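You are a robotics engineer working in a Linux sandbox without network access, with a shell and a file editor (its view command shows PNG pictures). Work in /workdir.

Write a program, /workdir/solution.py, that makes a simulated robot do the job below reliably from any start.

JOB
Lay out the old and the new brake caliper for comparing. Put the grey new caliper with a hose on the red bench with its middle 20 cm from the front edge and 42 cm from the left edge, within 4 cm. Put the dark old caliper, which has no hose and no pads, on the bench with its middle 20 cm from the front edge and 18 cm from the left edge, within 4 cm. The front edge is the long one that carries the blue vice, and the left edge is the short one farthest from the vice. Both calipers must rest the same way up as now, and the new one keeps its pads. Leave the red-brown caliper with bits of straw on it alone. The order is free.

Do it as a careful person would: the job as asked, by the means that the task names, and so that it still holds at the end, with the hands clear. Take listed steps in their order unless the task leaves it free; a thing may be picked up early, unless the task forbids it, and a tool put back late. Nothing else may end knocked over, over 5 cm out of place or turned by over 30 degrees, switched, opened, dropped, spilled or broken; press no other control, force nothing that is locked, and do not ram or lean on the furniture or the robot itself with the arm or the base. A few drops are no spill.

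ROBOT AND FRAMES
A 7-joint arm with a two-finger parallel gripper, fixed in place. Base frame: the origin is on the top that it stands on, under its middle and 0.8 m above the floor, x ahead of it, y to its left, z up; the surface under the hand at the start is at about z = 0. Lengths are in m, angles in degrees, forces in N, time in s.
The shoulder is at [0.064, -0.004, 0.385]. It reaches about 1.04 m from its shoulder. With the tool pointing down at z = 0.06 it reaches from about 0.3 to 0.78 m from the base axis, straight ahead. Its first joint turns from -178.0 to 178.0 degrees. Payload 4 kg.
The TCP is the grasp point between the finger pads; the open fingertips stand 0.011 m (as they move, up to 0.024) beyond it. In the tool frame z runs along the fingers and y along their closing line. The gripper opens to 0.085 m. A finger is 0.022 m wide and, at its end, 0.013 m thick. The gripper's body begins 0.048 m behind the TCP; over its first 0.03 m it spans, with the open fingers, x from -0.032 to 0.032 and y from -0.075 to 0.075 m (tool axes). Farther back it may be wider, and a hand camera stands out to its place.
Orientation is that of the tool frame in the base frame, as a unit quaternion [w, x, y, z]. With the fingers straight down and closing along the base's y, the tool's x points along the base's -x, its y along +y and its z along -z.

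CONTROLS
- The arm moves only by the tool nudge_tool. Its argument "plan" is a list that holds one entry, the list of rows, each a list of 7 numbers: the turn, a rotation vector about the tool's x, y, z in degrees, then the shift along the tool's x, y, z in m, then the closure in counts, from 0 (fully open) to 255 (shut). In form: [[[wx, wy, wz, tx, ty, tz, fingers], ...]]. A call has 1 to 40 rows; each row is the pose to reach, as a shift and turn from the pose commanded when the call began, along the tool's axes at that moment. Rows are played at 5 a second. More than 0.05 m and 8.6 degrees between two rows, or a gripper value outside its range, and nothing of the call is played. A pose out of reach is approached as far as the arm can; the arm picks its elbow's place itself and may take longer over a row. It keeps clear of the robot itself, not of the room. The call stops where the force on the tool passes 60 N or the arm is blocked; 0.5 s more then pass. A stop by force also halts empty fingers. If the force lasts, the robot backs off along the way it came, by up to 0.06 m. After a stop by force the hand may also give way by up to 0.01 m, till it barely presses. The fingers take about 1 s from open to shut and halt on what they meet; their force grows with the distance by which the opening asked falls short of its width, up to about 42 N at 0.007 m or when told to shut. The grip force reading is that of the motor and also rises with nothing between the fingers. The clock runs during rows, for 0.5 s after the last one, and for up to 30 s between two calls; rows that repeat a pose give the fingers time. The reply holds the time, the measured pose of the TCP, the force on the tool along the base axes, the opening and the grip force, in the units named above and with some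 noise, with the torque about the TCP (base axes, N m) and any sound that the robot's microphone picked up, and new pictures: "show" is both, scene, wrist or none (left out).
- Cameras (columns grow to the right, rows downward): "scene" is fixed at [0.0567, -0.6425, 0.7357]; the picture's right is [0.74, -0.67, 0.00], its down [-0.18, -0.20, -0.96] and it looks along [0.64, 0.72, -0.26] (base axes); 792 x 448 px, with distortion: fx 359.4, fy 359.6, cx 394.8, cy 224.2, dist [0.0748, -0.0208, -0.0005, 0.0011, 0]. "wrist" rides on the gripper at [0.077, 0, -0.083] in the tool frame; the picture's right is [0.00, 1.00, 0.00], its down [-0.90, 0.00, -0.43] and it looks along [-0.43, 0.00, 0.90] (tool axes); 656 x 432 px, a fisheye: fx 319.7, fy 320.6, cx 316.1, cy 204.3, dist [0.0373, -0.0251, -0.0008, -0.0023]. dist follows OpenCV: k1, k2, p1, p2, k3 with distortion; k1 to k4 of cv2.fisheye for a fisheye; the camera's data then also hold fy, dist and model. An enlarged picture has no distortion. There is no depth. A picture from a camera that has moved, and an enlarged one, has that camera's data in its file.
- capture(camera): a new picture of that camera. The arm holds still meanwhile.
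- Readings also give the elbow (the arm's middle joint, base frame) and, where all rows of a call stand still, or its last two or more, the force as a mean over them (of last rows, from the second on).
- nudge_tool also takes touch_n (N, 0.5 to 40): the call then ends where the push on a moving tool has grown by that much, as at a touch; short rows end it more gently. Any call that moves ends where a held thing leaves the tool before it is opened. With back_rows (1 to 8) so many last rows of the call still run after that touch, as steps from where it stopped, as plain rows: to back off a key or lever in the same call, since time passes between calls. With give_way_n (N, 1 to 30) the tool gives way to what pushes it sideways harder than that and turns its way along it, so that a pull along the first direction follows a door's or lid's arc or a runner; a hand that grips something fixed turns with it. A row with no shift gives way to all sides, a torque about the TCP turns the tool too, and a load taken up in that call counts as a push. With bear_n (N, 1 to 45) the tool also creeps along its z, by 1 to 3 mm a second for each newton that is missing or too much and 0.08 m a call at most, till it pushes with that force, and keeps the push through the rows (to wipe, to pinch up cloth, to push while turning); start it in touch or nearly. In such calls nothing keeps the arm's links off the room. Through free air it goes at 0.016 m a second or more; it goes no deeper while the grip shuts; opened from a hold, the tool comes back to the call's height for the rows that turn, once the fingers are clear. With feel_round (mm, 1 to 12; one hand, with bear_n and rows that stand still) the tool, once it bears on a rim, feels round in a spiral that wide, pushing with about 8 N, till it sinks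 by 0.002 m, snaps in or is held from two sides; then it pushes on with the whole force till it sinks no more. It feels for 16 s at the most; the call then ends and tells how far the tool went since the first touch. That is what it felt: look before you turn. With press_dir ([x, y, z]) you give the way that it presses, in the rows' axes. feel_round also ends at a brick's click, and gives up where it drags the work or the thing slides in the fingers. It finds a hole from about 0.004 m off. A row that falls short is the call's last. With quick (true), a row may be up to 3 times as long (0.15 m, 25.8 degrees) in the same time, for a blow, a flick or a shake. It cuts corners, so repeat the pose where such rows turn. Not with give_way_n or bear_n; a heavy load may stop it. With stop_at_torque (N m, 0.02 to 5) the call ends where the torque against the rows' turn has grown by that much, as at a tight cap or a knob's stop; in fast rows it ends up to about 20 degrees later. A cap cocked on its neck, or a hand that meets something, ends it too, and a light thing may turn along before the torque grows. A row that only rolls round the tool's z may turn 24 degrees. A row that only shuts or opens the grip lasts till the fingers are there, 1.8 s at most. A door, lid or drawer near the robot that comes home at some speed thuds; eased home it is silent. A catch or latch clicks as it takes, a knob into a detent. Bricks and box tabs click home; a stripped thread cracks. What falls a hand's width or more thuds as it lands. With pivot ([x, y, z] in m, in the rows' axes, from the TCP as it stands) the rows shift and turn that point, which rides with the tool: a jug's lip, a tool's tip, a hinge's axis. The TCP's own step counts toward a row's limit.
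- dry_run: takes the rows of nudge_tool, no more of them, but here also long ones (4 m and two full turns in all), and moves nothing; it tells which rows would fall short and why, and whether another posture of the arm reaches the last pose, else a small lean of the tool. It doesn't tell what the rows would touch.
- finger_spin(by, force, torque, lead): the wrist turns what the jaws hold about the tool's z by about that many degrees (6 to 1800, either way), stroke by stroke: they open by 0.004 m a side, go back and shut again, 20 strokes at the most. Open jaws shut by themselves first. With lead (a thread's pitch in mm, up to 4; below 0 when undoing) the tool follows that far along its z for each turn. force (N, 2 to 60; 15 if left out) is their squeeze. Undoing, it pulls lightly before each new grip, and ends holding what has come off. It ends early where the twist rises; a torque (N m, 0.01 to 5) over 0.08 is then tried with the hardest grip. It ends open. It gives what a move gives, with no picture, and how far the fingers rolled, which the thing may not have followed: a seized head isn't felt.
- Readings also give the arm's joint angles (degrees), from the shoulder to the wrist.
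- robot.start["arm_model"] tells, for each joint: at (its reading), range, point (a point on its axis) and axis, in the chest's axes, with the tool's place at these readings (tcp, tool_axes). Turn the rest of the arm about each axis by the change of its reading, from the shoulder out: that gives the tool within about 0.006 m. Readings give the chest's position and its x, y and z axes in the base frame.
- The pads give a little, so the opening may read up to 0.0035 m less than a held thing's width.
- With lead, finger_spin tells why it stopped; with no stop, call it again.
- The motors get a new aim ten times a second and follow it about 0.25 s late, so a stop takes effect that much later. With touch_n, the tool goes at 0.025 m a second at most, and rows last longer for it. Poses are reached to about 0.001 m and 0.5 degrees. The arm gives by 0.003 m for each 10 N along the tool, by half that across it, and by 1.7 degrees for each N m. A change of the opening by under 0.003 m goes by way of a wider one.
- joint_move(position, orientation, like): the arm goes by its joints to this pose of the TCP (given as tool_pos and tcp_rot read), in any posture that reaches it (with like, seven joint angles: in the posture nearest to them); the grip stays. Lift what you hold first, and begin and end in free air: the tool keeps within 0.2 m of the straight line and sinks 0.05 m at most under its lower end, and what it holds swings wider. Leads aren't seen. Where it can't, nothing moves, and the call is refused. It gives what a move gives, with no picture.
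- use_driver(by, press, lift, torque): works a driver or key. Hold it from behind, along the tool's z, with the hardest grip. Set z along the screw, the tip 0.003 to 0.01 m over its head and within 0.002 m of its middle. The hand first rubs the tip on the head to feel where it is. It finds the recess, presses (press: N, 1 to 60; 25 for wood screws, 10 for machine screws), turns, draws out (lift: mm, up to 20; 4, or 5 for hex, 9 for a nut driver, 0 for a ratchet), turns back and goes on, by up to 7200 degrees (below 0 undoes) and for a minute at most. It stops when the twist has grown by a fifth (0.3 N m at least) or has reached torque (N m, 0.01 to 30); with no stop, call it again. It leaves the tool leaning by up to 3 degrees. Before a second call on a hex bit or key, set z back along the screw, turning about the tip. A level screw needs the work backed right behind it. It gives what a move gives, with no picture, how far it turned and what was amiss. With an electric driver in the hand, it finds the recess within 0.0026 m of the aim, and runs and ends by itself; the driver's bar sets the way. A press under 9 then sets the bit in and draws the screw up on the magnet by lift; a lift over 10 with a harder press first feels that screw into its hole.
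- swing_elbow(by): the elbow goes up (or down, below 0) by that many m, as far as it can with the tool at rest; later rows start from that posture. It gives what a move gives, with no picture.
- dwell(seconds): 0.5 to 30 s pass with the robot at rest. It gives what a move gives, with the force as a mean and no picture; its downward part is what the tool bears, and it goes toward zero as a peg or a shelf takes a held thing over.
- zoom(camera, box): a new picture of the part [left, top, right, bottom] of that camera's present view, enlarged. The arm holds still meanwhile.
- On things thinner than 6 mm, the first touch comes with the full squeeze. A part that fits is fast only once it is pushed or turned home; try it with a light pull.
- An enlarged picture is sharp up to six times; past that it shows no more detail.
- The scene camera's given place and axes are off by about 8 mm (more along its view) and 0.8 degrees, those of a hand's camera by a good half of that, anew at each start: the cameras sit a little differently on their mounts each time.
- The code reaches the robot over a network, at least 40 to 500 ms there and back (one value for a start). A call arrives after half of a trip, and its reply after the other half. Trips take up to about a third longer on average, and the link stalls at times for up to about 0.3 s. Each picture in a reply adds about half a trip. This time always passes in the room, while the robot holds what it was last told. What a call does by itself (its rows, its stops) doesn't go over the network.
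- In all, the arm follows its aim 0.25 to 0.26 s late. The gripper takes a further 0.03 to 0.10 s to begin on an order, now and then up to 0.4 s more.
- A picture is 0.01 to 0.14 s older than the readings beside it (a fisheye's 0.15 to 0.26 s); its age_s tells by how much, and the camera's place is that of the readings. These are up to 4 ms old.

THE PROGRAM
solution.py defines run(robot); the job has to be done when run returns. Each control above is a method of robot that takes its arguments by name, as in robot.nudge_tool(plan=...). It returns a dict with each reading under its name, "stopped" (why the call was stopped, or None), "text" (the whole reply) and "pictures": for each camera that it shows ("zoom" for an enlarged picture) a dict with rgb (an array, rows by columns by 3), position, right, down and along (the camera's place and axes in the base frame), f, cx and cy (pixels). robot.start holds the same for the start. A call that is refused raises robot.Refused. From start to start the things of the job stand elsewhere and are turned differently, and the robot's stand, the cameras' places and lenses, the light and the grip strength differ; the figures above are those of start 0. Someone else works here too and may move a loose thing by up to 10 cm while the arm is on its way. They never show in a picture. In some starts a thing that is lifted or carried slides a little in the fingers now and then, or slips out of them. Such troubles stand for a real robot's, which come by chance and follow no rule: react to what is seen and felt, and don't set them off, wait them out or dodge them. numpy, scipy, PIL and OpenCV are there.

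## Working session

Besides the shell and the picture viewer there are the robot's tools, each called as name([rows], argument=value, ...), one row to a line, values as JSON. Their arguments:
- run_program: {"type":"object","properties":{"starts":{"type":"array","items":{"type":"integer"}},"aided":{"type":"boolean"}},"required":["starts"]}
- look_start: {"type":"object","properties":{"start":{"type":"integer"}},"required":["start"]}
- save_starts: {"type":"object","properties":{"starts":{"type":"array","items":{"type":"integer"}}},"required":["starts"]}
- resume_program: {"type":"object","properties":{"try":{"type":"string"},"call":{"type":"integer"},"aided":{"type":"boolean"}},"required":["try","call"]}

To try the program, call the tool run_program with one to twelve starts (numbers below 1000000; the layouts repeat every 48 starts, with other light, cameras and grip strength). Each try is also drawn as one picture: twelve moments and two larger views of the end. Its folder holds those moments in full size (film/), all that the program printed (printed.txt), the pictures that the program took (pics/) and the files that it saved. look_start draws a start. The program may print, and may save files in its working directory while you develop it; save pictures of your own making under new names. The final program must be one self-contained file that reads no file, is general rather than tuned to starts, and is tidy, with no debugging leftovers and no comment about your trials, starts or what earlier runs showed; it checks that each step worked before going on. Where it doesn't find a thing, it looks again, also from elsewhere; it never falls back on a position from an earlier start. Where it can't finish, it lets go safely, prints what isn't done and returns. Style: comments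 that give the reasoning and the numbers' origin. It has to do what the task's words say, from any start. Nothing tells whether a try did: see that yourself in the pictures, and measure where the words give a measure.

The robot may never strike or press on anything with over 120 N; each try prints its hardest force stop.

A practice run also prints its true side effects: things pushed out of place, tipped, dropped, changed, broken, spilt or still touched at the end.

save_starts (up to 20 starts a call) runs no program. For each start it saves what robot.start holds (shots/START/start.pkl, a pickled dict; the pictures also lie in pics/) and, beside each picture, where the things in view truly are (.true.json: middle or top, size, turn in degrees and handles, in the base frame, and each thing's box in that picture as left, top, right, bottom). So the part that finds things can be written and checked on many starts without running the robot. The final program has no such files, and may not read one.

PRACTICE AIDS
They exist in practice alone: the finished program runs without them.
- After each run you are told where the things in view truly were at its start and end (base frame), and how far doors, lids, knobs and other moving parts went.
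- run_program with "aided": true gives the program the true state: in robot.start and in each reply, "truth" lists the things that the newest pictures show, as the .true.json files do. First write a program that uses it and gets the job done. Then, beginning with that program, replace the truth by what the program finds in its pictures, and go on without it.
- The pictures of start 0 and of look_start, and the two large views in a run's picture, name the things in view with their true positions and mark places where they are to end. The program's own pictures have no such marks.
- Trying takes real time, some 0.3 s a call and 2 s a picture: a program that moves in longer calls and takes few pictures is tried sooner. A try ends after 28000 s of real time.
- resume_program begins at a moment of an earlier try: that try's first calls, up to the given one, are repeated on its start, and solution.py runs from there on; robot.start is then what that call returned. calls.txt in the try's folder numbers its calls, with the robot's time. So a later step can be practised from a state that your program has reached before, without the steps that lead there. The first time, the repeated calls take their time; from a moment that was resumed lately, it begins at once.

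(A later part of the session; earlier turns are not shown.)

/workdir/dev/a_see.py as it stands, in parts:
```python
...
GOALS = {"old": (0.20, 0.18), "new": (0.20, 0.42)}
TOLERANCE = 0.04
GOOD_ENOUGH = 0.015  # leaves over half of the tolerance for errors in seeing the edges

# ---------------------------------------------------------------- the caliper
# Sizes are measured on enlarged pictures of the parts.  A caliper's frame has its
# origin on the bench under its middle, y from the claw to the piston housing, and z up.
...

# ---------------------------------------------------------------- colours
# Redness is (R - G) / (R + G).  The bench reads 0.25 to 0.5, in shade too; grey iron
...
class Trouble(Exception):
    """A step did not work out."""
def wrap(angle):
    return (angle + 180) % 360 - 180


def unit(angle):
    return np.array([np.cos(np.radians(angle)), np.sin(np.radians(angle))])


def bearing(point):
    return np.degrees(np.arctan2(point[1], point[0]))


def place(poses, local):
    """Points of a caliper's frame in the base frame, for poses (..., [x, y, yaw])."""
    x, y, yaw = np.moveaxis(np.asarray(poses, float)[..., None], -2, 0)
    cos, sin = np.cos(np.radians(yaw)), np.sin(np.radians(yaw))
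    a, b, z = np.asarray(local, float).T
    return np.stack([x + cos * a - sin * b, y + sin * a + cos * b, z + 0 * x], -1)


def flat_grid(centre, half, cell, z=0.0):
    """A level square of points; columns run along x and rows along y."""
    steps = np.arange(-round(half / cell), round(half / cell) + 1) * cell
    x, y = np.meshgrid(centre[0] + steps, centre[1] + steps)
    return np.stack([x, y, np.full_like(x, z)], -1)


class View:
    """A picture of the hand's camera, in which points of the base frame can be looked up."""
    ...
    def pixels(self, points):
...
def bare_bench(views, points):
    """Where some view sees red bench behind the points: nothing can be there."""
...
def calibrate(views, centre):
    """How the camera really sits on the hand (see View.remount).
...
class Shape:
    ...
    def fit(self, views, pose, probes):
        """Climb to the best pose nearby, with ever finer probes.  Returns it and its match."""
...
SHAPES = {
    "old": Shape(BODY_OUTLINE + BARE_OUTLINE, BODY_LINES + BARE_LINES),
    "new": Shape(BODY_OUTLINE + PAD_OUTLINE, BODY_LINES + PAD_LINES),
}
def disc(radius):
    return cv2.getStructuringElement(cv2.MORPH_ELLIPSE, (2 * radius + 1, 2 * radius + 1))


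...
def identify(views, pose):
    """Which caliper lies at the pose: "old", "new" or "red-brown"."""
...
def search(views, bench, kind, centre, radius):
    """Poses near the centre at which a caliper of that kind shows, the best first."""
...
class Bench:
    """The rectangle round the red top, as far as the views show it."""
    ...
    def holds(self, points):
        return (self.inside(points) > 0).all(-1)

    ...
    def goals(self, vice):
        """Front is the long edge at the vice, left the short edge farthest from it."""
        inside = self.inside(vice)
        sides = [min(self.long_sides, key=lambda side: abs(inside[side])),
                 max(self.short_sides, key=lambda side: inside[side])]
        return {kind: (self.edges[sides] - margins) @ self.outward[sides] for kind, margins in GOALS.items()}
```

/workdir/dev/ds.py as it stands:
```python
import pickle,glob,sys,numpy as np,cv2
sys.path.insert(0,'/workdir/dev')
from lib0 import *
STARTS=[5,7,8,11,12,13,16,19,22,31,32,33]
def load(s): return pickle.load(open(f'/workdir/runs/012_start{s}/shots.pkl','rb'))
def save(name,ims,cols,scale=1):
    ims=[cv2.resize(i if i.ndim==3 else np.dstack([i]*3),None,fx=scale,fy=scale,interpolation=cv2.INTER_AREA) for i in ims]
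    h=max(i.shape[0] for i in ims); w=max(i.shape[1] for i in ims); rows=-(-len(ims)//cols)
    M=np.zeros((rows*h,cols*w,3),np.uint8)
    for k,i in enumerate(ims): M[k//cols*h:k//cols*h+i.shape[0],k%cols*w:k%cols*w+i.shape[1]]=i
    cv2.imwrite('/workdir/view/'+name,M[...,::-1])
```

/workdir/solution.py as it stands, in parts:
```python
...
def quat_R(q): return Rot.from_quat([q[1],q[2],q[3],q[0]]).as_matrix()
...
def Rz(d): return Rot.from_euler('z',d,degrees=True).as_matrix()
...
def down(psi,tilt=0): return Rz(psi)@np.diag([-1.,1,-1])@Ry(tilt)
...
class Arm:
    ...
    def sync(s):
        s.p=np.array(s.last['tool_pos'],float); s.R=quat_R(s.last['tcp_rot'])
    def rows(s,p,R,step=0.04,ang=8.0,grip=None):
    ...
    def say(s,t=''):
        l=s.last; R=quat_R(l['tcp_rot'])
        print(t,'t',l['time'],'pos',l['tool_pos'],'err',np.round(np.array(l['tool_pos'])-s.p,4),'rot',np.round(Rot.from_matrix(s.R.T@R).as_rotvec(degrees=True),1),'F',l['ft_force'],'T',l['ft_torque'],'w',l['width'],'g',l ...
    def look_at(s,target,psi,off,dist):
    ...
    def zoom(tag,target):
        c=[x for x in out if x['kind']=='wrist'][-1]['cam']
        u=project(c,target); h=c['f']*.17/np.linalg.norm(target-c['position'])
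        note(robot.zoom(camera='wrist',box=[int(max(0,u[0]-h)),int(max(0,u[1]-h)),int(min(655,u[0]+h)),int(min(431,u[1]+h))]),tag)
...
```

View /workdir/view/a.png

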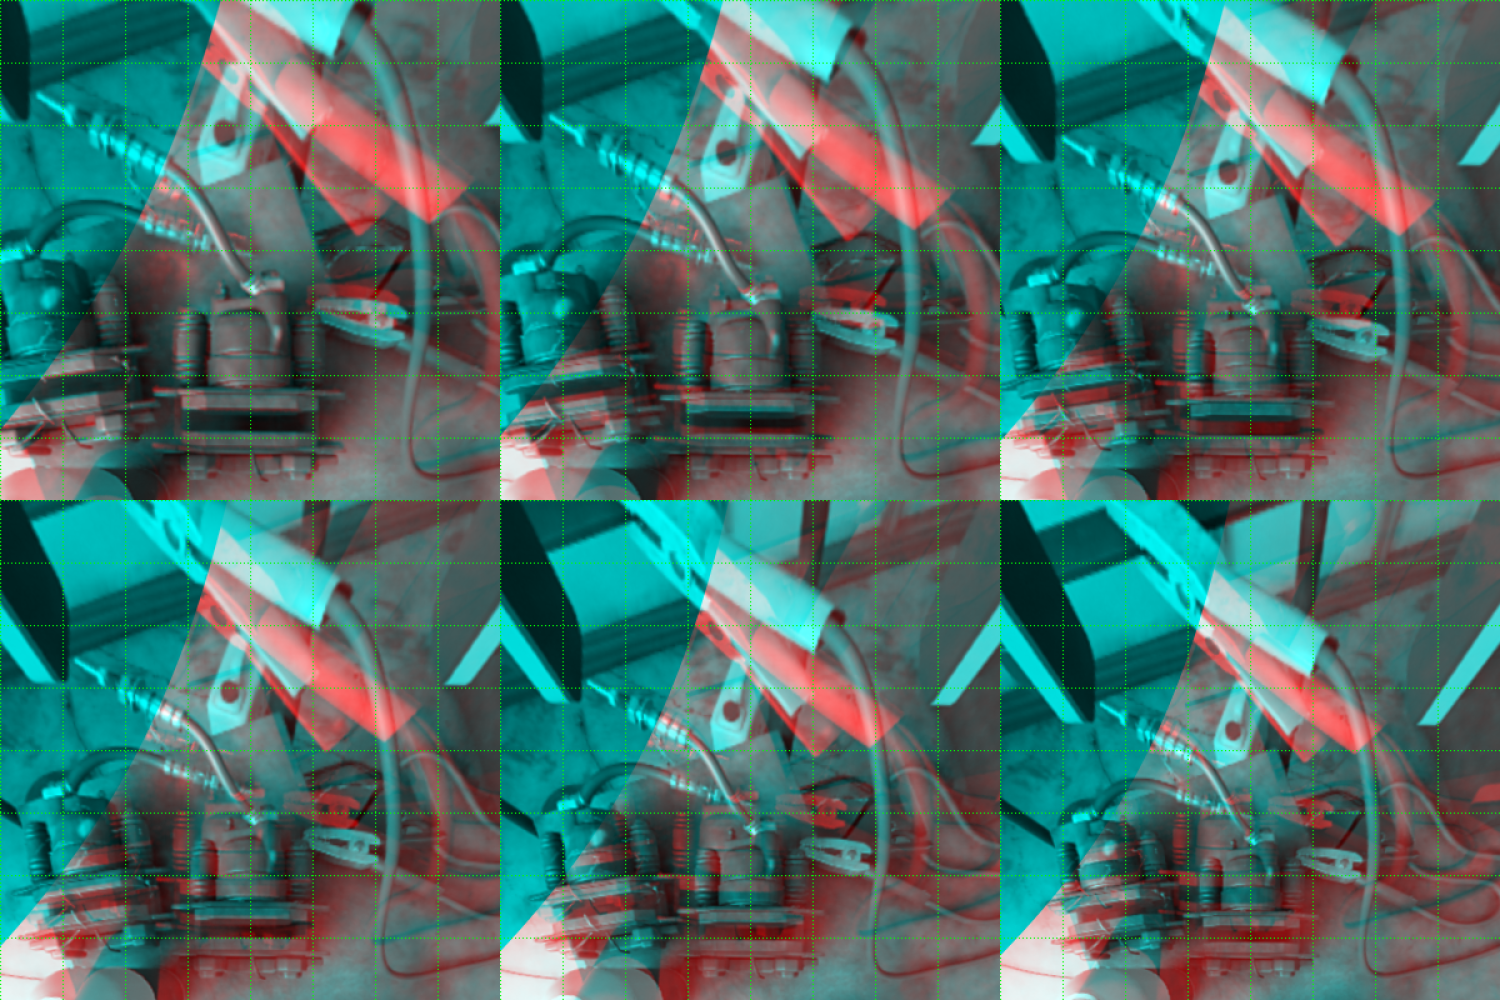

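```bash
cd /workdir && cat > dev/b_plan.py <<'E'


# ---------------------------------------------------------------- the way over the bench
def chain(corners):
    """Points about 15 mm apart along a line through the (x, y) corners."""
    legs = [np.linspace(a, b, int(np.ceil(np.linalg.norm(np.subtract(b, a)) / 0.015)) + 1)
            for a, b in zip(corners, corners[1:])]
    return np.pad(np.concatenate(legs), ((0, 0), (0, 1)))


# What must keep clear, in the caliper's frame: its body on the bench, and 10 to 16 cm
# above the bench the stiff hose, the knuckles of the hand and the hand's camera.
FLANK = [(0.052, -0.088), (0.083, -0.064), (0.083, -0.010), (0.063, 0.057), (0.025, 0.087)]
BODY = chain(FLANK + [(-x, y) for x, y in FLANK[::-1]] + FLANK[:1])
HOSE = chain([(0.0, 0.09), (-0.04, 0.135), (-0.135, 0.165)])
KNUCKLES = np.concatenate([chain([(x, SEAT - 0.03), (x, SEAT + 0.03)]) for x in (-0.068, 0.068)])
# The hand's yaw is the caliper's plus `side`: +90 has the camera over the claw, -90 behind.
CAMERA = {side: chain([(-0.04, SEAT - 0.11 * np.sign(side)), (0.04, SEAT - 0.11 * np.sign(side))]) for side in (90, -90)}


class Clearance:
    """Distance to the nearest thing at some heights; below 0 inside it.

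    All that no view shows to be empty counts as a thing, but for the caliper itself."""

    CELL = 0.004

    def __init__(self, views, centre, heights, own, margin):
        grid = flat_grid(centre, 0.6, self.CELL)
        self.corner = grid[0, 0, :2]
        itself = np.zeros(grid.shape[:2], np.uint8)
        cv2.fillConvexPoly(itself, cv2.convexHull(np.int32(self.cells(own).round())), 1)
        free = cv2.dilate(itself, disc(round(margin / self.CELL)))
        free |= np.all([bare_bench(views, grid + [0, 0, z]) for z in heights], axis=0)
        outside, inside = (cv2.distanceTransform(mask, cv2.DIST_L2, 5) for mask in (free, 1 - free))
        self.distance = (outside - inside) * self.CELL

    def cells(self, points):
        return np.float32((points[..., :2] - self.corner) / self.CELL)

    def at(self, points):
        cells = self.cells(points).reshape(-1, points.shape[-2], 2)
        return cv2.remap(self.distance, cells, None, cv2.INTER_LINEAR).reshape(points.shape[:-1])


def swept(poses):
    """How far the caliper's rim moves from each pose to the next."""
    steps = np.diff(poses, axis=-2)
    return np.linalg.norm(steps[..., :2], axis=-1) + 0.08 * np.radians(abs(steps[..., 2]))


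def plan_route(views, kind, start, goal):
    """Poses along which to slide the caliper to the goal, and the side for the hand."""
    hose = HOSE if kind == "new" else HOSE[:0]
    centre = (start[:2] + goal) / 2
    low = Clearance(views, centre, (0.01,), place(start, BODY), 0.006)
    high = Clearance(views, centre, (0.10, 0.13, 0.16), place(start, np.vstack([BODY, hose])), 0.02)
    # Each route has four straight legs; these weights spread 49 poses over its five corners.
    spread = np.array([np.interp(np.linspace(0, 4, 49), range(5), corner) for corner in np.eye(5)]).T

    def cost(corners, side):
        poses = spread @ corners
        raised = np.vstack([KNUCKLES, CAMERA[side], hose])
        # Nearness costs e times more with every 12 mm, so the route keeps to the middle of a gap.
        nearness = sum(np.exp(-np.maximum(layer.at(place(poses, points)), floor) / 0.012).sum(-1)
                       for layer, points, floor in ((low, BODY, -0.02), (high, raised, 0.0)))
        hand = place(poses, [(0, SEAT, 0)])[..., 0, :2]
        twist = twist_at(hand[:, 0], start[2] + side)[:, None] + poses[..., 2] - start[2] - (
            bearing(hand) - bearing(hand[:, :1]))
        radius = np.linalg.norm(hand, axis=-1)
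        strain = np.maximum(abs(twist) - MAX_TWIST, 0) / 5 + abs(radius - np.clip(radius, *REACH)) / 0.002
        return (swept(poses) * (1 + (nearness + strain)[:, 1:])).sum(-1) + 0.05 * (nearness + strain)[:, [0, -1]].sum(-1)

    options = []
    for side in (90, -90):
        # Draw routes at random, and draw again round the best tenth.
        random = np.random.default_rng(0)
        corners = np.linspace(start, [*goal, start[2]], 5)
        scatter = np.array([(0, 0, 0), *[(0.05, 0.05, 15)] * 3, (0, 0, 15)])
        for _ in range(30):
            routes = corners + scatter * random.normal(size=(300, 5, 3))
            best = routes[np.argsort(cost(routes, side))[:30]]
            corners, scatter = best.mean(0), 0.6 * best.std(0) + 0.4 * scatter
        # From behind, the camera sees less of the caliper, and would be close over a hose.
        handicap = 0 if side > 0 else 5.0 if kind == "new" else 0.2
        options.append((cost(corners[None], side)[0] + handicap, side, corners))
    _, side, corners = min(options, key=lambda option: option[0])
    along = np.r_[0, np.cumsum(swept(corners))]
    stations = np.linspace(0, along[-1], int(along[-1] / 0.008) + 2)
    route = np.stack([np.interp(stations, along, column) for column in corners.T], -1)
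    if low.at(place(route, BODY)).min() < -0.015:  # more than a blur or a blind spot explains
        raise Trouble(f"there is no clear way to slide the {kind} caliper to its place")
    return route, side
E
cat > dev/c_job.py <<'E'


# ---------------------------------------------------------------- the arm
def tool_axes(yaw, lift=0.0):
    """Fingers down, the camera looking toward `yaw`; `lift` raises its gaze."""
    turn, tip = (Rotation.from_euler(axis, angle, degrees=True).as_matrix() for axis, angle in (("z", yaw), ("y", -lift)))
    return turn @ np.diag([-1.0, 1.0, -1.0]) @ tip


class Arm:
    """Turns poses in the base frame into the rows of nudge_tool."""

    def __init__(self, robot):
        self.robot, self.reading, self.opening = robot, robot.start, WIDE_OPEN
        self.aim_here()

    @property
    def position(self):
        return np.array(self.reading["tool_pos"], float)

    @property
    def axes(self):
        return Rotation.from_quat(np.roll(self.reading["tcp_rot"], -1)).as_matrix()

    @property
    def yaw(self):
        return bearing(self.axes[:, 1]) - 90

    @property
    def twist(self):
        joint = self.reading["joint angles"][6]
        return joint + wrap(twist_at(self.position, self.yaw) - joint)

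    def aim_here(self):
        """Rows count from the commanded pose, which in free air is the measured one."""
        self.aim, self.aim_axes = self.position, self.axes

    def play(self, poses, step=0.04, turn=8.0, **options):
        """Pass through the (position, axes) poses.  False if the robot stopped on the way."""
        path = [(self.aim, self.aim_axes)]
        for target, axes in poses:
            origin, origin_axes = path[-1]
            spin = Rotation.from_matrix(origin_axes.T @ axes).as_rotvec()
            count = int(max(np.linalg.norm(target - origin) / step, np.degrees(np.linalg.norm(spin)) / turn)) + 1
            path += [(origin + part * (target - origin), origin_axes @ Rotation.from_rotvec(part * spin).as_matrix())
                     for part in np.arange(1, count + 1) / count]
        fingers = round(255 * (1 - self.opening / WIDE_OPEN))
        for first in range(1, len(path), 20):  # 20 rows stay under half a turn
            piece = path[first:first + 20]
            rows = [[*Rotation.from_matrix(self.aim_axes.T @ axes).as_rotvec(degrees=True).tolist(),
                     *(self.aim_axes.T @ (position - self.aim)).tolist(), fingers] for position, axes in piece]
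            self.reading = self.robot.nudge_tool(plan=[rows], **options)
            if self.reading["stopped"]:
                self.aim_here()
                return False
            self.aim, self.aim_axes = piece[-1]
        return True

    def move(self, target, axes=None, via=()):
        """Go through free air, and make sure of having arrived."""
        pose = (np.array(target, float), tool_axes(self.yaw) if axes is None else axes)
        for _ in range(2):
            # The repeated pose lets the arm, which follows 0.25 s late, come to rest.
            self.play([*via, pose, pose])
            self.aim_here()
            off = np.linalg.norm(self.position - pose[0])
            if off < 0.004:
                return
            if off > 0.03:
                break
            via = ()
        raise Trouble(f"the hand did not get to {pose[0].round(2).tolist()}: {self.reading['stopped']}")

    def travel(self, target, yaw, lift=0.0):
        """Swing round the base, turning the wrist the way that keeps it off its limit."""
        here, gaze = self.position, unit(self.yaw)
        begin = [np.hypot(*here[:2]), bearing(here), here[2], self.twist, np.degrees(np.arcsin(self.axes[:2, 2] @ gaze))]
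        end = [np.hypot(*target[:2]), bearing(target), target[2], twist_at(target, yaw), lift]
        change = np.subtract(end, begin)
        count = int(max(abs(change[1]) / 3, (abs(change[1] + change[3]) + abs(change[4])) / 7.5)) + 1
        via = [(np.array([*radius * unit(angle), z]), tool_axes(angle - 180 + twist, tip))
               for radius, angle, z, twist, tip in np.linspace(begin, end, count + 1)[1:-1]]
        self.move(target, tool_axes(yaw, lift), via)


# ---------------------------------------------------------------- the work
def above(spot, height=HOVER):
    """The point over a spot, or the nearest that the arm reaches at such a height."""
    spot = np.asarray(spot)[:2]
    radius = np.linalg.norm(spot)
    return np.array([*spot * np.clip(radius, 0.33, 0.68) / radius, height])


class Job:
    def __init__(self, robot):
        self.robot, self.arm = robot, Arm(robot)
        self.mount = np.zeros(6)
        self.bench = self.goals = self.overview = None
        self.last_seen = {}
        self.way_up = None  # where the hand rises again, while it is down at a caliper
        self.misses = dict.fromkeys(GOALS, np.inf)

    # ---- looking
    def look(self):
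        return View(self.robot.capture(camera="wrist")["pictures"]["wrist"], self.arm.axes, self.mount)

    def look_round(self, point, twists=(-90, 90)):
        """Views from one point.  The fingers hide one side, so the wrist turns between them."""
        views = []
        for twist in sorted(twists, reverse=bool(self.arm.twist > 0)):
            self.arm.travel(point, bearing(point) - 180 + twist)
            views.append(self.look())
        return views

    def confirm(self, view, kind, pose):
        """The exact pose from an enlarged part of the present view; None if it is not that caliper."""
        middle = np.array([*pose[:2], 0.04])
        half = view.lens["f"] * 0.15 / np.linalg.norm(middle - view.position)
        last = np.array(view.light.shape[::-1]) - 1
        box = [int(value) for side in (-half, half) for value in np.clip(np.add(view.pixels(middle), side), 0, last)]
        close = [View(self.robot.zoom(camera="wrist", box=box)["pictures"]["zoom"], self.arm.axes, self.mount)]
        pose, score = SHAPES[kind].fit(close, pose, (0.004, 0.002))
        # A caliper that lies upright and in plain view matches by about 0.9, clutter by under 0.5.
        return pose if score > 0.65 and identify(close, pose) == kind else None

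    def find_bench(self):
        self.arm.move([*self.arm.position[:2], SURVEY])
        home = bearing(self.arm.position)
        views = []
        for offset in (0, 60, -60, 120, -120):
            if abs(home + offset) > 170:
                continue
            views += self.look_round(np.array([*0.43 * unit(home + offset), SURVEY]), (-135, -45, 45, 135))
            try:
                self.bench = Bench(views)
                return views
            except Trouble:
                pass
        raise Trouble("the red bench was not found")

    def find_vice(self, views):
        """Look along the bench, first toward the end that has not come into view."""
        back = max(self.bench.long_sides, key=lambda side: self.bench.edges[side])
        ends = sorted(self.bench.short_sides, key=lambda side: self.bench.edges[side])
        across, alongs = self.bench.outward[back], self.bench.outward[ends]
        for along in alongs:
            # From well out over the bench the robot's own column does not hide the far corners.
            for angle in (50, 75, 30):
                spot = 0.5 * unit(angle) @ [-alongs[0], across]
                self.arm.travel(np.array([*spot, SURVEY]), bearing(along - 0.12 * across), lift=28)
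                views.append(self.look())
                vice = Bench(views).find_vice(views[-1])
                if vice is not None:
                    return vice
        raise Trouble("the blue vice was not found, so the bench's edges cannot be named")

    def survey(self):
        """Find the bench and the two places on it.  Returns views from over these."""
        views = self.find_bench()
        vice = self.find_vice(views)
        self.goals = Bench(views).goals(vice)
        over_goals = self.look_over_goals()
        self.overview = views + over_goals
        self.mount = calibrate(self.overview, (views[0].position + over_goals[0].position) / 2)
        self.bench = Bench(self.overview)
        self.goals = self.bench.goals(vice)
        return over_goals

    def look_over_goals(self):
        return self.look_round(above((self.goals["old"] + self.goals["new"]) / 2, HOVER + 0.03))

    def measure_misses(self, view):
        """How far each caliper lies from its place; infinite if it is not near there."""
        for kind, goal in self.goals.items():
            self.misses[kind] = np.inf
            for guess in search([view], self.bench, kind, goal, 0.1)[:1]:
                pose = self.confirm(view, kind, guess)
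                if pose is not None:
                    self.last_seen[kind], self.misses[kind] = pose[:2], np.linalg.norm(pose[:2] - goal)

    def places_to_look(self, kind):
        if kind in self.last_seen:
            yield self.last_seen[kind]
        for pose in search(self.overview, self.bench, kind, (0, 0), 0.85)[:3]:
            yield pose[:2]
        for angle in range(-165, 166, 15):  # failing that, all of the bench within reach
            spot = (0.62 if angle % 2 else 0.42) * unit(angle)
            if self.bench.holds(spot):
                yield spot

    def locate(self, kind):
        """The caliper's pose as seen just now from straight above, and the views from there."""
        for spot in self.places_to_look(kind):
            for _ in range(3):
                views = self.look_round(above(spot))
                # It may have been moved by 10 cm, even between the two views: the later one leads.
                guesses = search(views[1:], self.bench, kind, spot, 0.2) or search(views[:1], self.bench, kind, spot, 0.2)
                if not guesses:
                    break
                pose = self.confirm(views[1], kind, guesses[0]) if np.linalg.norm(guesses[0][:2] - spot) < 0.04 else None
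                if pose is not None:
                    self.last_seen[kind] = pose[:2]
                    return pose, views
                spot = guesses[0][:2]
        raise Trouble(f"the {kind} caliper was not found")

    # ---- handling
    def take_hold(self, kind, pose, side):
        """Stand the fingertips on the guide sleeves and close them on the housing."""
        arm = self.arm
        arm.travel(above(pose), pose[2] + side)
        arm.opening, self.way_up = 0.076, pose[:2]  # 5 mm of play on each side of the housing
        arm.move([*pose[:2], LOW])
        seen, score = SHAPES[kind].fit([self.look()], pose, (0.008, 0.004, 0.002))
        if score < 0.45 or np.linalg.norm(seen[:2] - pose[:2]) > 0.007 or abs(seen[2] - pose[2]) > 5:
            raise Trouble(f"the {kind} caliper is no longer where it was seen")
        axes = tool_axes(seen[2] + side)
        over, under = place(seen, [(0, SEAT, 0.09), (0, SEAT, SLEEVES - 0.012)])
        arm.move(over, axes)
        if arm.play([(under, axes)], step=0.01, touch_n=6) or abs(arm.position[2] - SLEEVES) > 0.006:
            raise Trouble(f"the fingertips did not come down on the {kind} caliper's sleeves")
        # A light squeeze only: a hard one drives the fingers up off the round housing.
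        arm.opening = 0.056
        arm.play([(arm.aim - [0, 0, 0.007], axes)] * 6)
        self.check_hold(kind)

    def check_hold(self, kind):
        """Just over the sleeves the housing is 0.06 wide."""
        if not (0.0565 < self.arm.reading["width"] < 0.066 and -0.004 < self.arm.position[2] - SLEEVES < 0.011):
            raise Trouble(f"the fingers have no hold on the {kind} caliper")

    def slide(self, kind, route, side):
        arm = self.arm
        hand = place(route, [(0, SEAT, 0)])[:, 0, :2]
        for first in range(0, len(route), 10):
            # Keep the fingers bearing on the sleeves; the arm gives 0.3 mm for each newton.
            z = arm.aim[2] + np.clip(0.0002 * (arm.reading["ft_force"][2] - BEARING), -0.002, 0.002)
            poses = [(np.array([*point, z]), tool_axes(yaw + side))
                     for point, yaw in zip(hand[first:first + 10], route[first:first + 10, 2])]
            arrived = arm.play(poses, touch_n=25)  # sliding itself takes up to 15 N
            self.last_seen[kind] = self.way_up = arm.position[:2] - SEAT * unit(arm.yaw - side + 90)
            if not arrived:
                raise Trouble(f"sliding the {kind} caliper stopped: {arm.reading['stopped']}")
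            self.check_hold(kind)
        # Under the load the arm trails its aim by about a centimetre: aim on by what is missing.
        for _ in range(3):
            missing = hand[-1] - arm.position[:2]
            if not 0.003 < np.linalg.norm(missing) < 0.025:
                break
            arm.play([(arm.aim + [*missing, 0], arm.aim_axes)] * 2, step=0.005, touch_n=25)

    def let_go(self):
        """Release whatever is in the fingers and rise the way the hand came down."""
        arm = self.arm
        if self.way_up is not None:
            # First take the sideways load off, or the arm springs on as the fingers open.
            arm.play([(np.array([*arm.position[:2], arm.aim[2]]), arm.aim_axes)] * 2)
            arm.opening = 0.076
            arm.play([(arm.position, arm.aim_axes)] * 4)
            arm.move([*arm.position[:2], max(arm.position[2], LOW - 0.02)])
            arm.move(above(self.way_up), via=[(np.array([*self.way_up, max(arm.position[2], LOW)]), arm.aim_axes)])
        arm.opening, self.way_up = WIDE_OPEN, None

    def bring(self, kind, views):
        pose, close_views = self.locate(kind)
        route, side = plan_route(views + close_views, kind, pose, self.goals[kind])
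        try:
            self.take_hold(kind, pose, side)
            self.slide(kind, route, side)
        finally:
            self.let_go()

    def work(self):
        """Bring one caliper at a time, until one last look shows both in their places."""
        views = self.survey()
        order = list(GOALS)
        for rounds_left in range(ROUNDS, -1, -1):
            self.measure_misses(views[-1])
            waiting = [kind for kind in order if self.misses[kind] > GOOD_ENOUGH]
            if not waiting or not rounds_left:
                return
            try:
                self.bring(waiting[0], views)
            except (Trouble, self.robot.Refused) as trouble:
                print(f"Looking again: {trouble}.")
                order.sort(key=lambda kind: kind == waiting[0])  # the other one may be in the way
            views = self.look_over_goals()


def run(robot):
    job = Job(robot)
    try:
        job.work()
    except (Trouble, robot.Refused) as trouble:
        print(f"Stopped: {trouble}.")
    for kind, miss in job.misses.items():
        if miss < TOLERANCE:
            print(f"The {kind} caliper lies upright {miss * 1000:.0f} mm from its place.")
        else:
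            print(f"Not done: the {kind} caliper is not in its place.")
E
python3 - <<'E'
s=open('/workdir/dev/a_see.py').read()
s=s.replace('''# ---------------------------------------------------------------- colours''','''# ---------------------------------------------------------------- the hand
WIDE_OPEN = 0.0853
SURVEY, HOVER, LOW = 0.44, 0.33, 0.12  # heights of the TCP; LOW has the fingertips 3 cm over a caliper
SEAT = 0.032        # y at which the 22 mm wide fingers stand 5 mm behind the collar
SLEEVES = 0.063     # height of the TCP with the fingertips on the sleeves
BEARING = 16        # N on the sleeves that keep the fingers from riding up the housing
REACH = (0.29, 0.76)  # from the base axis, with the tool pointing down
MAX_TWIST = 140     # the last joint ends at 175 degrees

# ---------------------------------------------------------------- colours''')
s=s.replace('''GOOD_ENOUGH = 0.015 ''','''ROUNDS = 10
GOOD_ENOUGH = 0.015 ''')
s=s.replace('''def bearing(point):
    return np.degrees(np.arctan2(point[1], point[0]))
''','''def bearing(point):
    return np.degrees(np.arctan2(point[..., 1], point[..., 0]))


def twist_at(point, yaw):
    """The angle of the last joint with the hand at that point and yaw, and the elbow upright."""
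    return wrap(180 - bearing(point) + yaw)
''')
open('/workdir/dev/a_see.py','w').write(s)
E
cat > dev/z_debug.py <<'E'


# ===== practice only: log truth and keep the pictures =====
import pickle, time
_real_run = run
_NAMES = {'new': 'grey-brown brake caliper', 'old': 'old dirty brake caliper'}
class _Spy:
    def __init__(s, robot):
        s.r = robot; s.start = robot.start; s.Refused = robot.Refused; s.seen = {}; s.last = robot.start; s.log = []; s.held = None; s.note(robot.start)
    def note(s, rep):
        if 'tool_pos' in rep: s.last = rep
        for t in rep.get('truth', []):
            k = t['name']
            if 'size' in t and 'centre' in t and 'pad' not in k:
                if k in s.seen and k != s.held and np.linalg.norm(np.subtract(s.seen[k]['centre'], t['centre'])) > .004:
                    print('  MOVED t', s.last['time'], k[:14], np.round(1e3 * np.subtract(t['centre'], s.seen[k]['centre'])).tolist(), wrap(t['yaw'] - s.seen[k]['yaw']), t['tilt'])
                if k == s.held: s.held = None
                s.seen[k] = t
    def __getattr__(s, name):
        def call(**kw):
            rep = getattr(s.r, name)(**kw); s.note(rep)
            if rep.get('stopped') and 'as much as' not in rep['stopped']: print('  STOP', rep['stopped'][:90])
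            return rep
        return call
    def err(s, kind, pose):
        t = s.seen.get(_NAMES[kind])
        return None if t is None else [*np.round(1e3 * (pose[:2] - t['centre'][:2])).tolist(), round(float(wrap(pose[2] - t['yaw'])))]
def run(robot):
    spy = _Spy(robot); g = globals(); keep = []
    pack = lambda vs: [(v.lens, v.tool_axes) for v in vs]
    def after(obj, name, fn):
        real = obj[name] if isinstance(obj, dict) else getattr(obj, name)
        def w(*a, **k):
            t0 = time.process_time(); r = real(*a, **k); fn(r, *a, dt=time.process_time() - t0); return r
        obj.__setitem__(name, w) if isinstance(obj, dict) else setattr(obj, name, w)
    J = {}
    def on_survey(r, job, dt):
        J['job'] = job; t = spy.seen.get(_NAMES['new'])
        keep.append(dict(what='survey', views=pack(job.overview), mount=job.mount, goals=job.goals, truth=dict(spy.seen)))
        if t:
            rot = round((t['yaw'] + 110.4) / 45) * 45; c, s_ = unit(rot); R = np.array([[c, -s_], [s_, c]]); o = np.array(t['centre'][:2]) - R @ [.4545, .534]
            J['loc'] = lambda p: np.round(R.T @ (p[:2] - o), 3).tolist(); J['rot'] = rot
            print('t', spy.last['time'], 'rot', rot, 'views', len(job.overview), 'goals', [J['loc'](v) for v in job.goals.values()], 'mount', np.round(job.mount[:3] * 1e3).tolist())
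    after(Job, 'survey', on_survey)
    after(Job, 'locate', lambda r, job, kind, dt: print('t', spy.last['time'], kind, 'located err', spy.err(kind, r[0])))
    def on_plan(r, views, kind, start, goal, dt):
        keep.append(dict(what='plan', views=pack(views), mount=J['job'].mount, kind=kind, start=start, goal=goal, route=r[0], side=r[1], truth=dict(spy.seen)))
        print('  route side', r[1], 'n', len(r[0]), 'turn', np.round(r[0][:, 2] - start[2])[::max(1, len(r[0]) // 4)].tolist(), '%.0fs' % dt)
    after(g, 'plan_route', on_plan)
    def state(tag):
        l = spy.last; print('  ', tag, 'z', l['tool_pos'][2], 'w', l['width'], 'F', np.round(l['ft_force']).tolist(), 'j3,7', l['joint angles'][2], l['joint angles'][6])
    def on_hold(r, job, kind, *a, dt): spy.held = _NAMES[kind]; state('hold')
    after(Job, 'take_hold', on_hold)
    after(Job, 'slide', lambda r, *a, dt: state('slid'))
    try: _real_run(spy)
    finally:
        if 'loc' in J: print('t', spy.last['time'], 'true ends', [J['loc'](np.array(spy.seen[n]['centre'])) for n in _NAMES.values()])
        pickle.dump(keep, open('keep.pkl', 'wb'))
E
cat > dev/build.sh <<'E'
#!/bin/sh
cd /workdir; cat dev/a_see.py dev/b_plan.py dev/c_job.py > dev/sol.py
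if [ "$1" = debug ]; then cat dev/sol.py dev/z_debug.py > solution.py; else cp dev/sol.py solution.py; fi
python3 -c "import ast;ast.parse(open('/workdir/solution.py').read())"
E
chmod +x dev/build.sh; dev/build.sh debug; cat > dev/t10.py <<'E'
import sys,time; sys.path.insert(0,'dev')
from ds import *
from sol import *
M=pickle.load(open('dev/mounts.pkl','rb'))
mk=lambda x,m=np.zeros(6):View(x['cam'],quat_R(x['tool'][1]),m)
D=load(22); X=[x for x in D['shots'] if x['tag'] in('corner','hoverold') and x['kind']=='wrist']
t=X[-1]['truth']['old dirty brake caliper']; pose=np.array([*t['centre'][:2],t['yaw']])
t0=time.time(); r,side=plan_route([mk(x,M[22]) for x in X],'old',pose,(D['o']+Rz(D['rot'])@[.05,.57,0])[:2]); print(time.time()-t0,side,np.round(r[::5],3))
E
python3 dev/t10.py
```

```text
3.890368700027466 90 [[  0.239  -0.482 106.   ]
 [  0.254  -0.459 114.63 ]
 [  0.278  -0.43  115.817]
 [  0.309  -0.407 115.853]]
```

run_program(starts=[0,5], aided=true)

```text
start 0: the program ran to its end; ended at 311 s after 145 calls; force stops 0; side effects: none; picture: runs/013_start0/film.png
truly, at the start (base frame, m): grey-brown brake caliper middle [0.699, 0.056, 0.036], turned -155.0 degrees; old dirty brake caliper middle [0.492, 0.306, 0.036], turned 94.0 degrees; old dirty brake caliper bleed screw middle [0.42, 0.323, 0.039], turned to 0.0 degrees (shut 0.0, open 90.0); old dirty brake caliper right sleeve middle [0.464, 0.353, 0.035], slid to 0.0 (shut 0.0, open 0.058); old dirty brake caliper piston middle [0.493, 0.306, 0.037], slid to 0.0084 (shut 0.0, open 0.016); old dirty brake caliper left sleeve middle [0.471, 0.255, 0.035], slid to 0.0 (shut 0.0, open 0.058)
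truly, at the end (base frame, m): grey-brown brake caliper middle [0.699, 0.056, 0.036], turned -155.0 degrees; red workbench top top [0.057, -0.269, 0.0], turned -135.0 degrees; old dirty brake caliper middle [0.492, 0.306, 0.036], turned 94.0 degrees; red charger clamp middle [0.775, -0.064, 0.235], turned -20.0 degrees; red clamp lever middle [0.772, -0.063, 0.208], turned to 5.7 degrees (shut 0.0, open 24.0); spray button middle [0.752, 0.2, 0.214], slid to -0.0 (shut 0.0, open 0.003); brake hose middle [0.751, -0.015, 0.08], turned to -0.0 degrees (shut 0.0, open 50.0); brake hose middle [0.762, -0.022, 0.088], turned to 0.1 degrees (shut 0.0, open 50.0); brake hose middle [0.739, -0.012, 0.071], turned to 0.1 degrees (shut 0.0, open 50.0); brake hose middle [0.774, -0.03, 0.095], turned to -0.0 degrees (shut 0.0, open 50.0); hose fitting middle [0.727, -0.011, 0.061], turned to 0.0 degrees (shut 0.0, open 10.0); brake hose middle [0.787, -0.036, 0.1], turned to 0.1 degrees (shut 0.0, open 50.0); clean new inner brake pad middle [0.691, 0.074, 0.041], turned -155.0 degrees; grey-brown brake caliper right sleeve middle [0.665, 0.013, 0.035], slid to 0.0 (shut 0.0, open 0.058); clean new outer brake pad middle [0.671, 0.117, 0.041], turned -155.0 degrees; brake cleaner can middle [0.752, 0.2, 0.103], turned 155.0 degrees
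truly, parts that move: old dirty brake caliper bleed screw turns from 0 (shut) to 90 (open) degrees: 0 at the start, 0 to 0 on the way, 0 at the end; old dirty brake caliper right sleeve slides from 0 (shut) to 58 (open) mm: 0 at the start, 0 to 0 on the way, 0 at the end; old dirty brake caliper piston slides from 0 (shut) to 16 (open) mm: 8.4 at the start, 8.4 to 8.4 on the way, 8.4 at the end; old dirty brake caliper left sleeve slides from 0 (shut) to 58 (open) mm: 0 at the start, 0 to 0 on the way, 0 at the end; red clamp lever turns from 0 (shut) to 24 (open) degrees: 5.7 at the start, 5.7 to 5.7 on the way, 5.7 at the end; spray button slides from 0 (shut) to 3 (open) mm: -0 at the start, -0 to -0 on the way, -0 at the end; brake hose turns from 0 (shut) to 50 (open) degrees: -0 at the start, -0 to -0 on the way, -0 at the end; brake hose turns from 0 (shut) to 50 (open) degrees: 0.1 at the start, 0.1 to 0.1 on the way, 0.1 at the end
t 32.3 rot -45 views 7 goals [[0.39, 0.566], [0.388, 0.326]] mount [-1.0, 3.0, -9.0]
t 52.1 old located err [2.0, 1.0, 0]
Looking again: there is no clear way to slide the old caliper to its place.
t 88.0 new located err [1.0, -0.0, -1]
Looking again: there is no clear way to slide the new caliper to its place.
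t 113.0 old located err [2.0, 0.0, 0]
Looking again: there is no clear way to slide the old caliper to its place.
t 138.5 new located err [0.0, 0.0, -1]
Looking again: there is no clear way to slide the new caliper to its place.
t 165.2 old located err [2.0, 0.0, 0]
Looking again: there is no clear way to slide the old caliper to its place.
t 192.0 new located err [1.0, -0.0, -1]
Looking again: there is no clear way to slide the new caliper to its place.
t 220.5 old located err [2.0, 0.0, 0]
Looking again: there is no clear way to slide the old caliper to its place.
t 245.3 new located err [1.0, -0.0, -1]
Looking again: there is no clear way to slide the new caliper to its place.
t 270.5 old located err [2.0, 0.0, 0]
Looking again: there is no clear way to slide the old caliper to its place.
t 295.7 new located err [0.0, 0.0, -1]
Looking again: there is no clear way to slide the new caliper to its place.
Not done: the old caliper is not in its place.
Not done: the new caliper is not in its place.
t 310.3 true ends [[0.454, 0.534], [0.131, 0.564]]

start 5: the program ran to its end; ended at 620 s after 285 calls; force stops 0; side effects: none; picture: runs/013_start5/film.png
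truly, at the start (base frame, m): grey-brown brake caliper middle [0.454, 0.484, 0.036], turned -110.0 degrees; red workbench top top [0.23, -0.2, 0.0], turned -90.0 degrees; old dirty brake caliper middle [0.194, 0.542, 0.036], turned 168.0 degrees; spray button middle [0.391, 0.623, 0.214], slid to -0.0 (shut 0.0, open 0.003); old dirty brake caliper piston middle [0.194, 0.543, 0.037], slid to 0.0084 (shut 0.0, open 0.016); brake cleaner can middle [0.391, 0.623, 0.103], turned -160.0 degrees; old dirty brake caliper bleed screw middle [0.158, 0.477, 0.039], turned to 0.0 degrees (shut 0.0, open 90.0); clean new outer brake pad middle [0.392, 0.507, 0.041], turned -110.0 degrees; clean new inner brake pad middle [0.436, 0.491, 0.041], turned -110.0 degrees; red charger clamp middle [0.593, 0.452, 0.235], turned 25.0 degrees; red clamp lever middle [0.59, 0.451, 0.208], turned to 5.7 degrees (shut 0.0, open 24.0); hose fitting middle [0.522, 0.456, 0.061], turned to 0.0 degrees (shut 0.0, open 10.0); brake hose middle [0.531, 0.464, 0.071], turned to 0.1 degrees (shut 0.0, open 50.0); brake hose middle [0.542, 0.47, 0.08], turned to -0.0 degrees (shut 0.0, open 50.0); brake hose middle [0.555, 0.473, 0.088], turned to 0.1 degrees (shut 0.0, open 50.0); black charger clamp middle [0.447, 0.346, 0.012], turned 56.0 degrees
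truly, at the end (base frame, m): grey-brown brake caliper middle [0.049, 0.299, 0.036], turned -82.0 degrees; red workbench top top [0.23, -0.2, 0.0], turned -90.0 degrees; old dirty brake caliper middle [0.047, 0.522, 0.036], turned 126.0 degrees; brake hose middle [0.181, 0.401, 0.111], turned to -0.0 degrees (shut 0.0, open 50.0); brake hose middle [0.163, 0.357, 0.101], turned to 0.5 degrees (shut 0.0, open 50.0); brake hose middle [0.153, 0.346, 0.095], turned to -0.1 degrees (shut 0.0, open 50.0); brake hose middle [0.142, 0.337, 0.088], turned to 0.6 degrees (shut 0.0, open 50.0); brake hose middle [0.133, 0.328, 0.08], turned to -0.2 degrees (shut 0.0, open 50.0); brake hose middle [0.126, 0.318, 0.071], turned to 0.7 degrees (shut 0.0, open 50.0); hose fitting middle [0.122, 0.307, 0.061], turned to 0.1 degrees (shut 0.0, open 10.0); grey-brown brake caliper left sleeve middle [0.068, 0.351, 0.035], slid to -0.0 (shut 0.0, open 0.058); old dirty brake caliper left sleeve middle [0.058, 0.469, 0.035], slid to -0.0026 (shut 0.0, open 0.058); clean new inner brake pad middle [0.03, 0.296, 0.041], turned -82.0 degrees; grey-brown brake caliper bleed screw middle [0.117, 0.331, 0.039], turned to 0.0 degrees (shut 0.0, open 90.0); clean new outer brake pad middle [-0.017, 0.29, 0.041], turned -82.0 degrees; old dirty brake caliper bleed screw middle [-0.024, 0.497, 0.039], turned to 0.0 degrees (shut 0.0, open 90.0)
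truly, parts that move: spray button slides from 0 (shut) to 3 (open) mm: -0 at the start, -0 to -0 on the way, -0 at the end; old dirty brake caliper piston slides from 0 (shut) to 16 (open) mm: 8.4 at the start, 8.4 to 8.4 on the way, 8.4 at the end; old dirty brake caliper bleed screw turns from 0 (shut) to 90 (open) degrees: 0 at the start, 0 to 0 on the way, 0 at the end; red clamp lever turns from 0 (shut) to 24 (open) degrees: 5.7 at the start, 5.7 to 5.7 on the way, 5.7 at the end; hose fitting turns from 0 (shut) to 10 (open) degrees: 0 at the start, 0 to 0.1 on the way, 0.1 at the end; brake hose turns from 0 (shut) to 50 (open) degrees: 0.1 at the start, 0.1 to 0.2 on the way, 0.2 at the end; brake hose turns from 0 (shut) to 50 (open) degrees: -0 at the start, -0 to -0 on the way, -0 at the end; brake hose turns from 0 (shut) to 50 (open) degrees: 0.1 at the start, 0.1 to 0.1 on the way, 0.1 at the end
19.0, -19.0] 5s
   hold z 0.0653 w 0.0616 F [2.0, -5.0, 23.0] j3,7 -8.9 91.2
Looking again: sliding the new caliper stopped: stopped in row 9: the force on the tool changed by as much as was asked; the commanded pose now lies on the row's line, as far along as the tool got.
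t 358.8 new located err [0.0, 2.0, 0]
  route side 90 n 13 turn [0.0, -3.0, -9.0, -9.0, -9.0] 6s
   hold z 0.065 w 0.0615 F [-2.0, -4.0, 27.0] j3,7 -6.2 82.8
Looking again: sliding the new caliper stopped: stopped in row 9: the force on the tool changed by as much as was asked; the commanded pose now lies on the row's line, as far along as the tool got.
t 410.7 new located err [1.0, 1.0, 1]
  route side 90 n 9 turn [0.0, 1.0, 2.0, 1.0, 1.0] 5s
   hold z 0.0652 w 0.0615 F [-0.0, -6.0, 27.0] j3,7 -3.2 75.2
  MOVED t 432.3 grey-brown bra [-1.0, -5.0, 0.0] 1.0 0
   slid z 0.0665 w 0.0609 F [2.0, 10.0, 16.0] j3,7 0.6 73.6
  MOVED t 435.9 grey-brown bra [4.0, 58.0, 0.0] 1.0 0
  MOVED t 437.8 grey-brown bra [-4.0, 37.0, 0.0] 21.0 0
  MOVED t 437.8 old dirty brak [-6.0, 21.0, 0.0] -5.0 0
Looking again: the hand did not get to [0.09, 0.41, 0.1]: None.
t 464.4 old located err [0.0, 2.0, 0]
  route side 90 n 13 turn [-0.0, -12.0, -28.0, -39.0, -39.0] 4s
   hold z 0.0657 w 0.0618 F [2.0, -6.0, 19.0] j3,7 -16.2 -41.2
  MOVED t 487.8 old dirty brak [1.0, -13.0, 0.0] 0.0 0
  MOVED t 489.7 grey-brown bra [2.0, -8.0, 0.0] 0.0 0
  MOVED t 489.7 old dirty brak [2.0, -9.0, 0.0] 0.0 0
  MOVED t 491.1 grey-brown bra [2.0, -8.0, 0.0] -1.0 0
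  MOVED t 491.1 old dirty brak [2.0, -7.0, 0.0] 0.0 0
   slid z 0.0693 w 0.0595 F [-8.0, 17.0, 12.0] j3,7 -6.0 -70.5
t 521.4 new located err [-1.0, -1.0, 0]
  route side 90 n 15 turn [0.0, -0.0, -3.0, -6.0, -6.0] 5s
   hold z 0.0653 w 0.0615 F [3.0, -7.0, 24.0] j3,7 -18.7 73.5
Looking again: sliding the new caliper stopped: stopped in row 10: the force on the tool changed by as much as was asked; the commanded pose now lies on the row's line, as far along as the tool got.
t 578.4 new located err [1.0, 2.0, 0]
  route side 90 n 10 turn [-0.0, -2.0, -5.0, -5.0, -5.0] 6s
   hold z 0.0652 w 0.0616 F [-0.0, -4.0, 23.0] j3,7 -8.8 74.1
Looking again: sliding the new caliper stopped: stopped in row 10: the force on the tool changed by as much as was asked; the commanded pose now lies on the row's line, as far along as the tool got.
The old caliper lies upright 4 mm from its place.
The new caliper lies upright 19 mm from its place.
t 617.8 true ends [[0.05, 0.349], [0.048, 0.572]]
```

```bash
cd /workdir && cut -c1-150 runs/013_start5/printed.txt | head -42; cat > dev/t11.py <<'E'
import sys,time; sys.path.insert(0,'dev')
from ds import *
from sol import *
K=pickle.load(open('runs/013_start0/keep.pkl','rb'))[0]
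K5=pickle.load(open('runs/013_start5/keep.pkl','rb'))[0]
ims=[]
for K in (K,K5):
    V=View(*K['views'][4],np.zeros(6)); ims+=[V.lens['rgb'],np.uint8(255*(V.blueness>.35))]
    W=[View(*v,np.zeros(6)) for v in K['views'][:5]]; b=Bench(W); print(b.edges,b.outward[0],b.long_sides,b.find_vice(V),b.debug)
save('a.png',ims,2,1)
E
python3 dev/t11.py
```

```text
t 38.7 rot 0 views 7 goals [[0.051, 0.57], [0.05, 0.33]] mount [2.0, 5.0, 4.0]
t 58.1 old located err [0.0, 2.0, 0]
  route side 90 n 21 turn [0.0, -0.0, -1.0, -2.0, -2.0] 4s
   hold z 0.0653 w 0.0616 F [-3.0, -3.0, 17.0] j3,7 -14.7 -13.3
  MOVED t 84.3 old dirty brak [-74.0, -1.0, 0.0] -1.0 0
  MOVED t 85.5 old dirty brak [-9.0, 4.0, 0.0] 0.0 0
  MOVED t 87.0 old dirty brak [-8.0, 1.0, 0.0] 0.0 0
   slid z 0.068 w 0.0596 F [9.0, -1.0, 16.0] j3,7 -9.9 -31.3
t 125.6 new located err [-1.0, 1.0, -1]
  route side 90 n 62 turn [0.0, 13.0, 18.0, 17.0, 17.0] 5s
   hold z 0.0657 w 0.0612 F [-3.0, -7.0, 16.0] j3,7 -22.8 97.5
  MOVED t 154.8 grey-brown bra [-60.0, -25.0, 0.0] 9.0 0
  MOVED t 158.9 grey-brown bra [-75.0, -27.0, 0.0] 1.0 0
  MOVED t 162.9 grey-brown bra [-73.0, -33.0, 0.0] -1.0 0
  MOVED t 166.9 grey-brown bra [-70.0, -35.0, 0.0] 0.0 0
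  MOVED t 170.9 grey-brown bra [-65.0, -49.0, 0.0] 0.0 0
   slid z 0.0683 w 0.0591 F [12.0, 10.0, 16.0] j3,7 1.0 58.6
  MOVED t 176.9 grey-brown bra [50.0, 47.0, 0.0] 3.0 0
  MOVED t 179.5 grey-brown bra [17.0, 24.0, 0.0] 20.0 0
  MOVED t 181.2 grey-brown bra [3.0, 5.0, 0.0] 3.0 0
Looking again: the hand did not get to [0.21, 0.39, 0.1]: None.
t 206.7 new located err [0.0, 1.0, 0]
  route side 90 n 23 turn [0.0, -0.0, -14.0, -25.0, -25.0] 5s
   hold z 0.0652 w 0.0617 F [0.0, -4.0, 24.0] j3,7 -18.1 92.0
Looking again: sliding the new caliper stopped: stopped in row 10: the force on the tool changed by as much as was asked; the commanded pose now lies 
t 258.5 new located err [1.0, 1.0, 0]
  route side 90 n 18 turn [0.0, -2.0, -13.0, -19.0, -19.0] 5s
   hold z 0.0657 w 0.0617 F [-1.0, -6.0, 25.0] j3,7 -11.2 87.6
Looking again: sliding the new caliper stopped: stopped in row 5: the force on the tool changed by as much as was asked; the commanded pose now lies o
t 308.6 new located err [0.0, 2.0, 0]
  route side 90 n 17 turn [0.0, -2.0, -15.0, -19.0, -19.0] 5s
   hold z 0.0653 w 0.0616 F [2.0, -5.0, 23.0] j3,7 -8.9 91.2
Looking again: sliding the new caliper stopped: stopped in row 9: the force on the tool changed by as much as was asked; the commanded pose now lies o
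t 358.8 new located err [0.0, 2.0, 0]
  route side 90 n 13 turn [0.0, -3.0, -9.0, -9.0, -9.0] 6s
   hold z 0.065 w 0.0615 F [-2.0, -4.0, 27.0] j3,7 -6.2 82.8
Looking again: sliding the new caliper stopped: stopped in row 9: the force on the tool changed by as much as was asked; the commanded pose now lies o
t 410.7 new located err [1.0, 1.0, 1]
  route side 90 n 9 turn [0.0, 1.0, 2.0, 1.0, 1.0] 5s
   hold z 0.0652 w 0.0615 F [-0.0, -6.0, 27.0] j3,7 -3.2 75.2
  MOVED t 432.3 grey-brown bra [-1.0, -5.0, 0.0] 1.0 0
   slid z 0.0665 w 0.0609 F [2.0, 10.0, 16.0] j3,7 0.6 73.6
[0.74599765 0.14849242 1.13137085 0.51972348] [0.70710678 0.70710678] [1, 3] [-0.54918367 -1.16928571] [0.0196 0.0089 0.0086]
[0.70784109 0.15944201 1.19540571 0.60302955] [0.01047178 0.99994517] [1, 3] [-0.01907216 -0.82546392] [0.0097]
```

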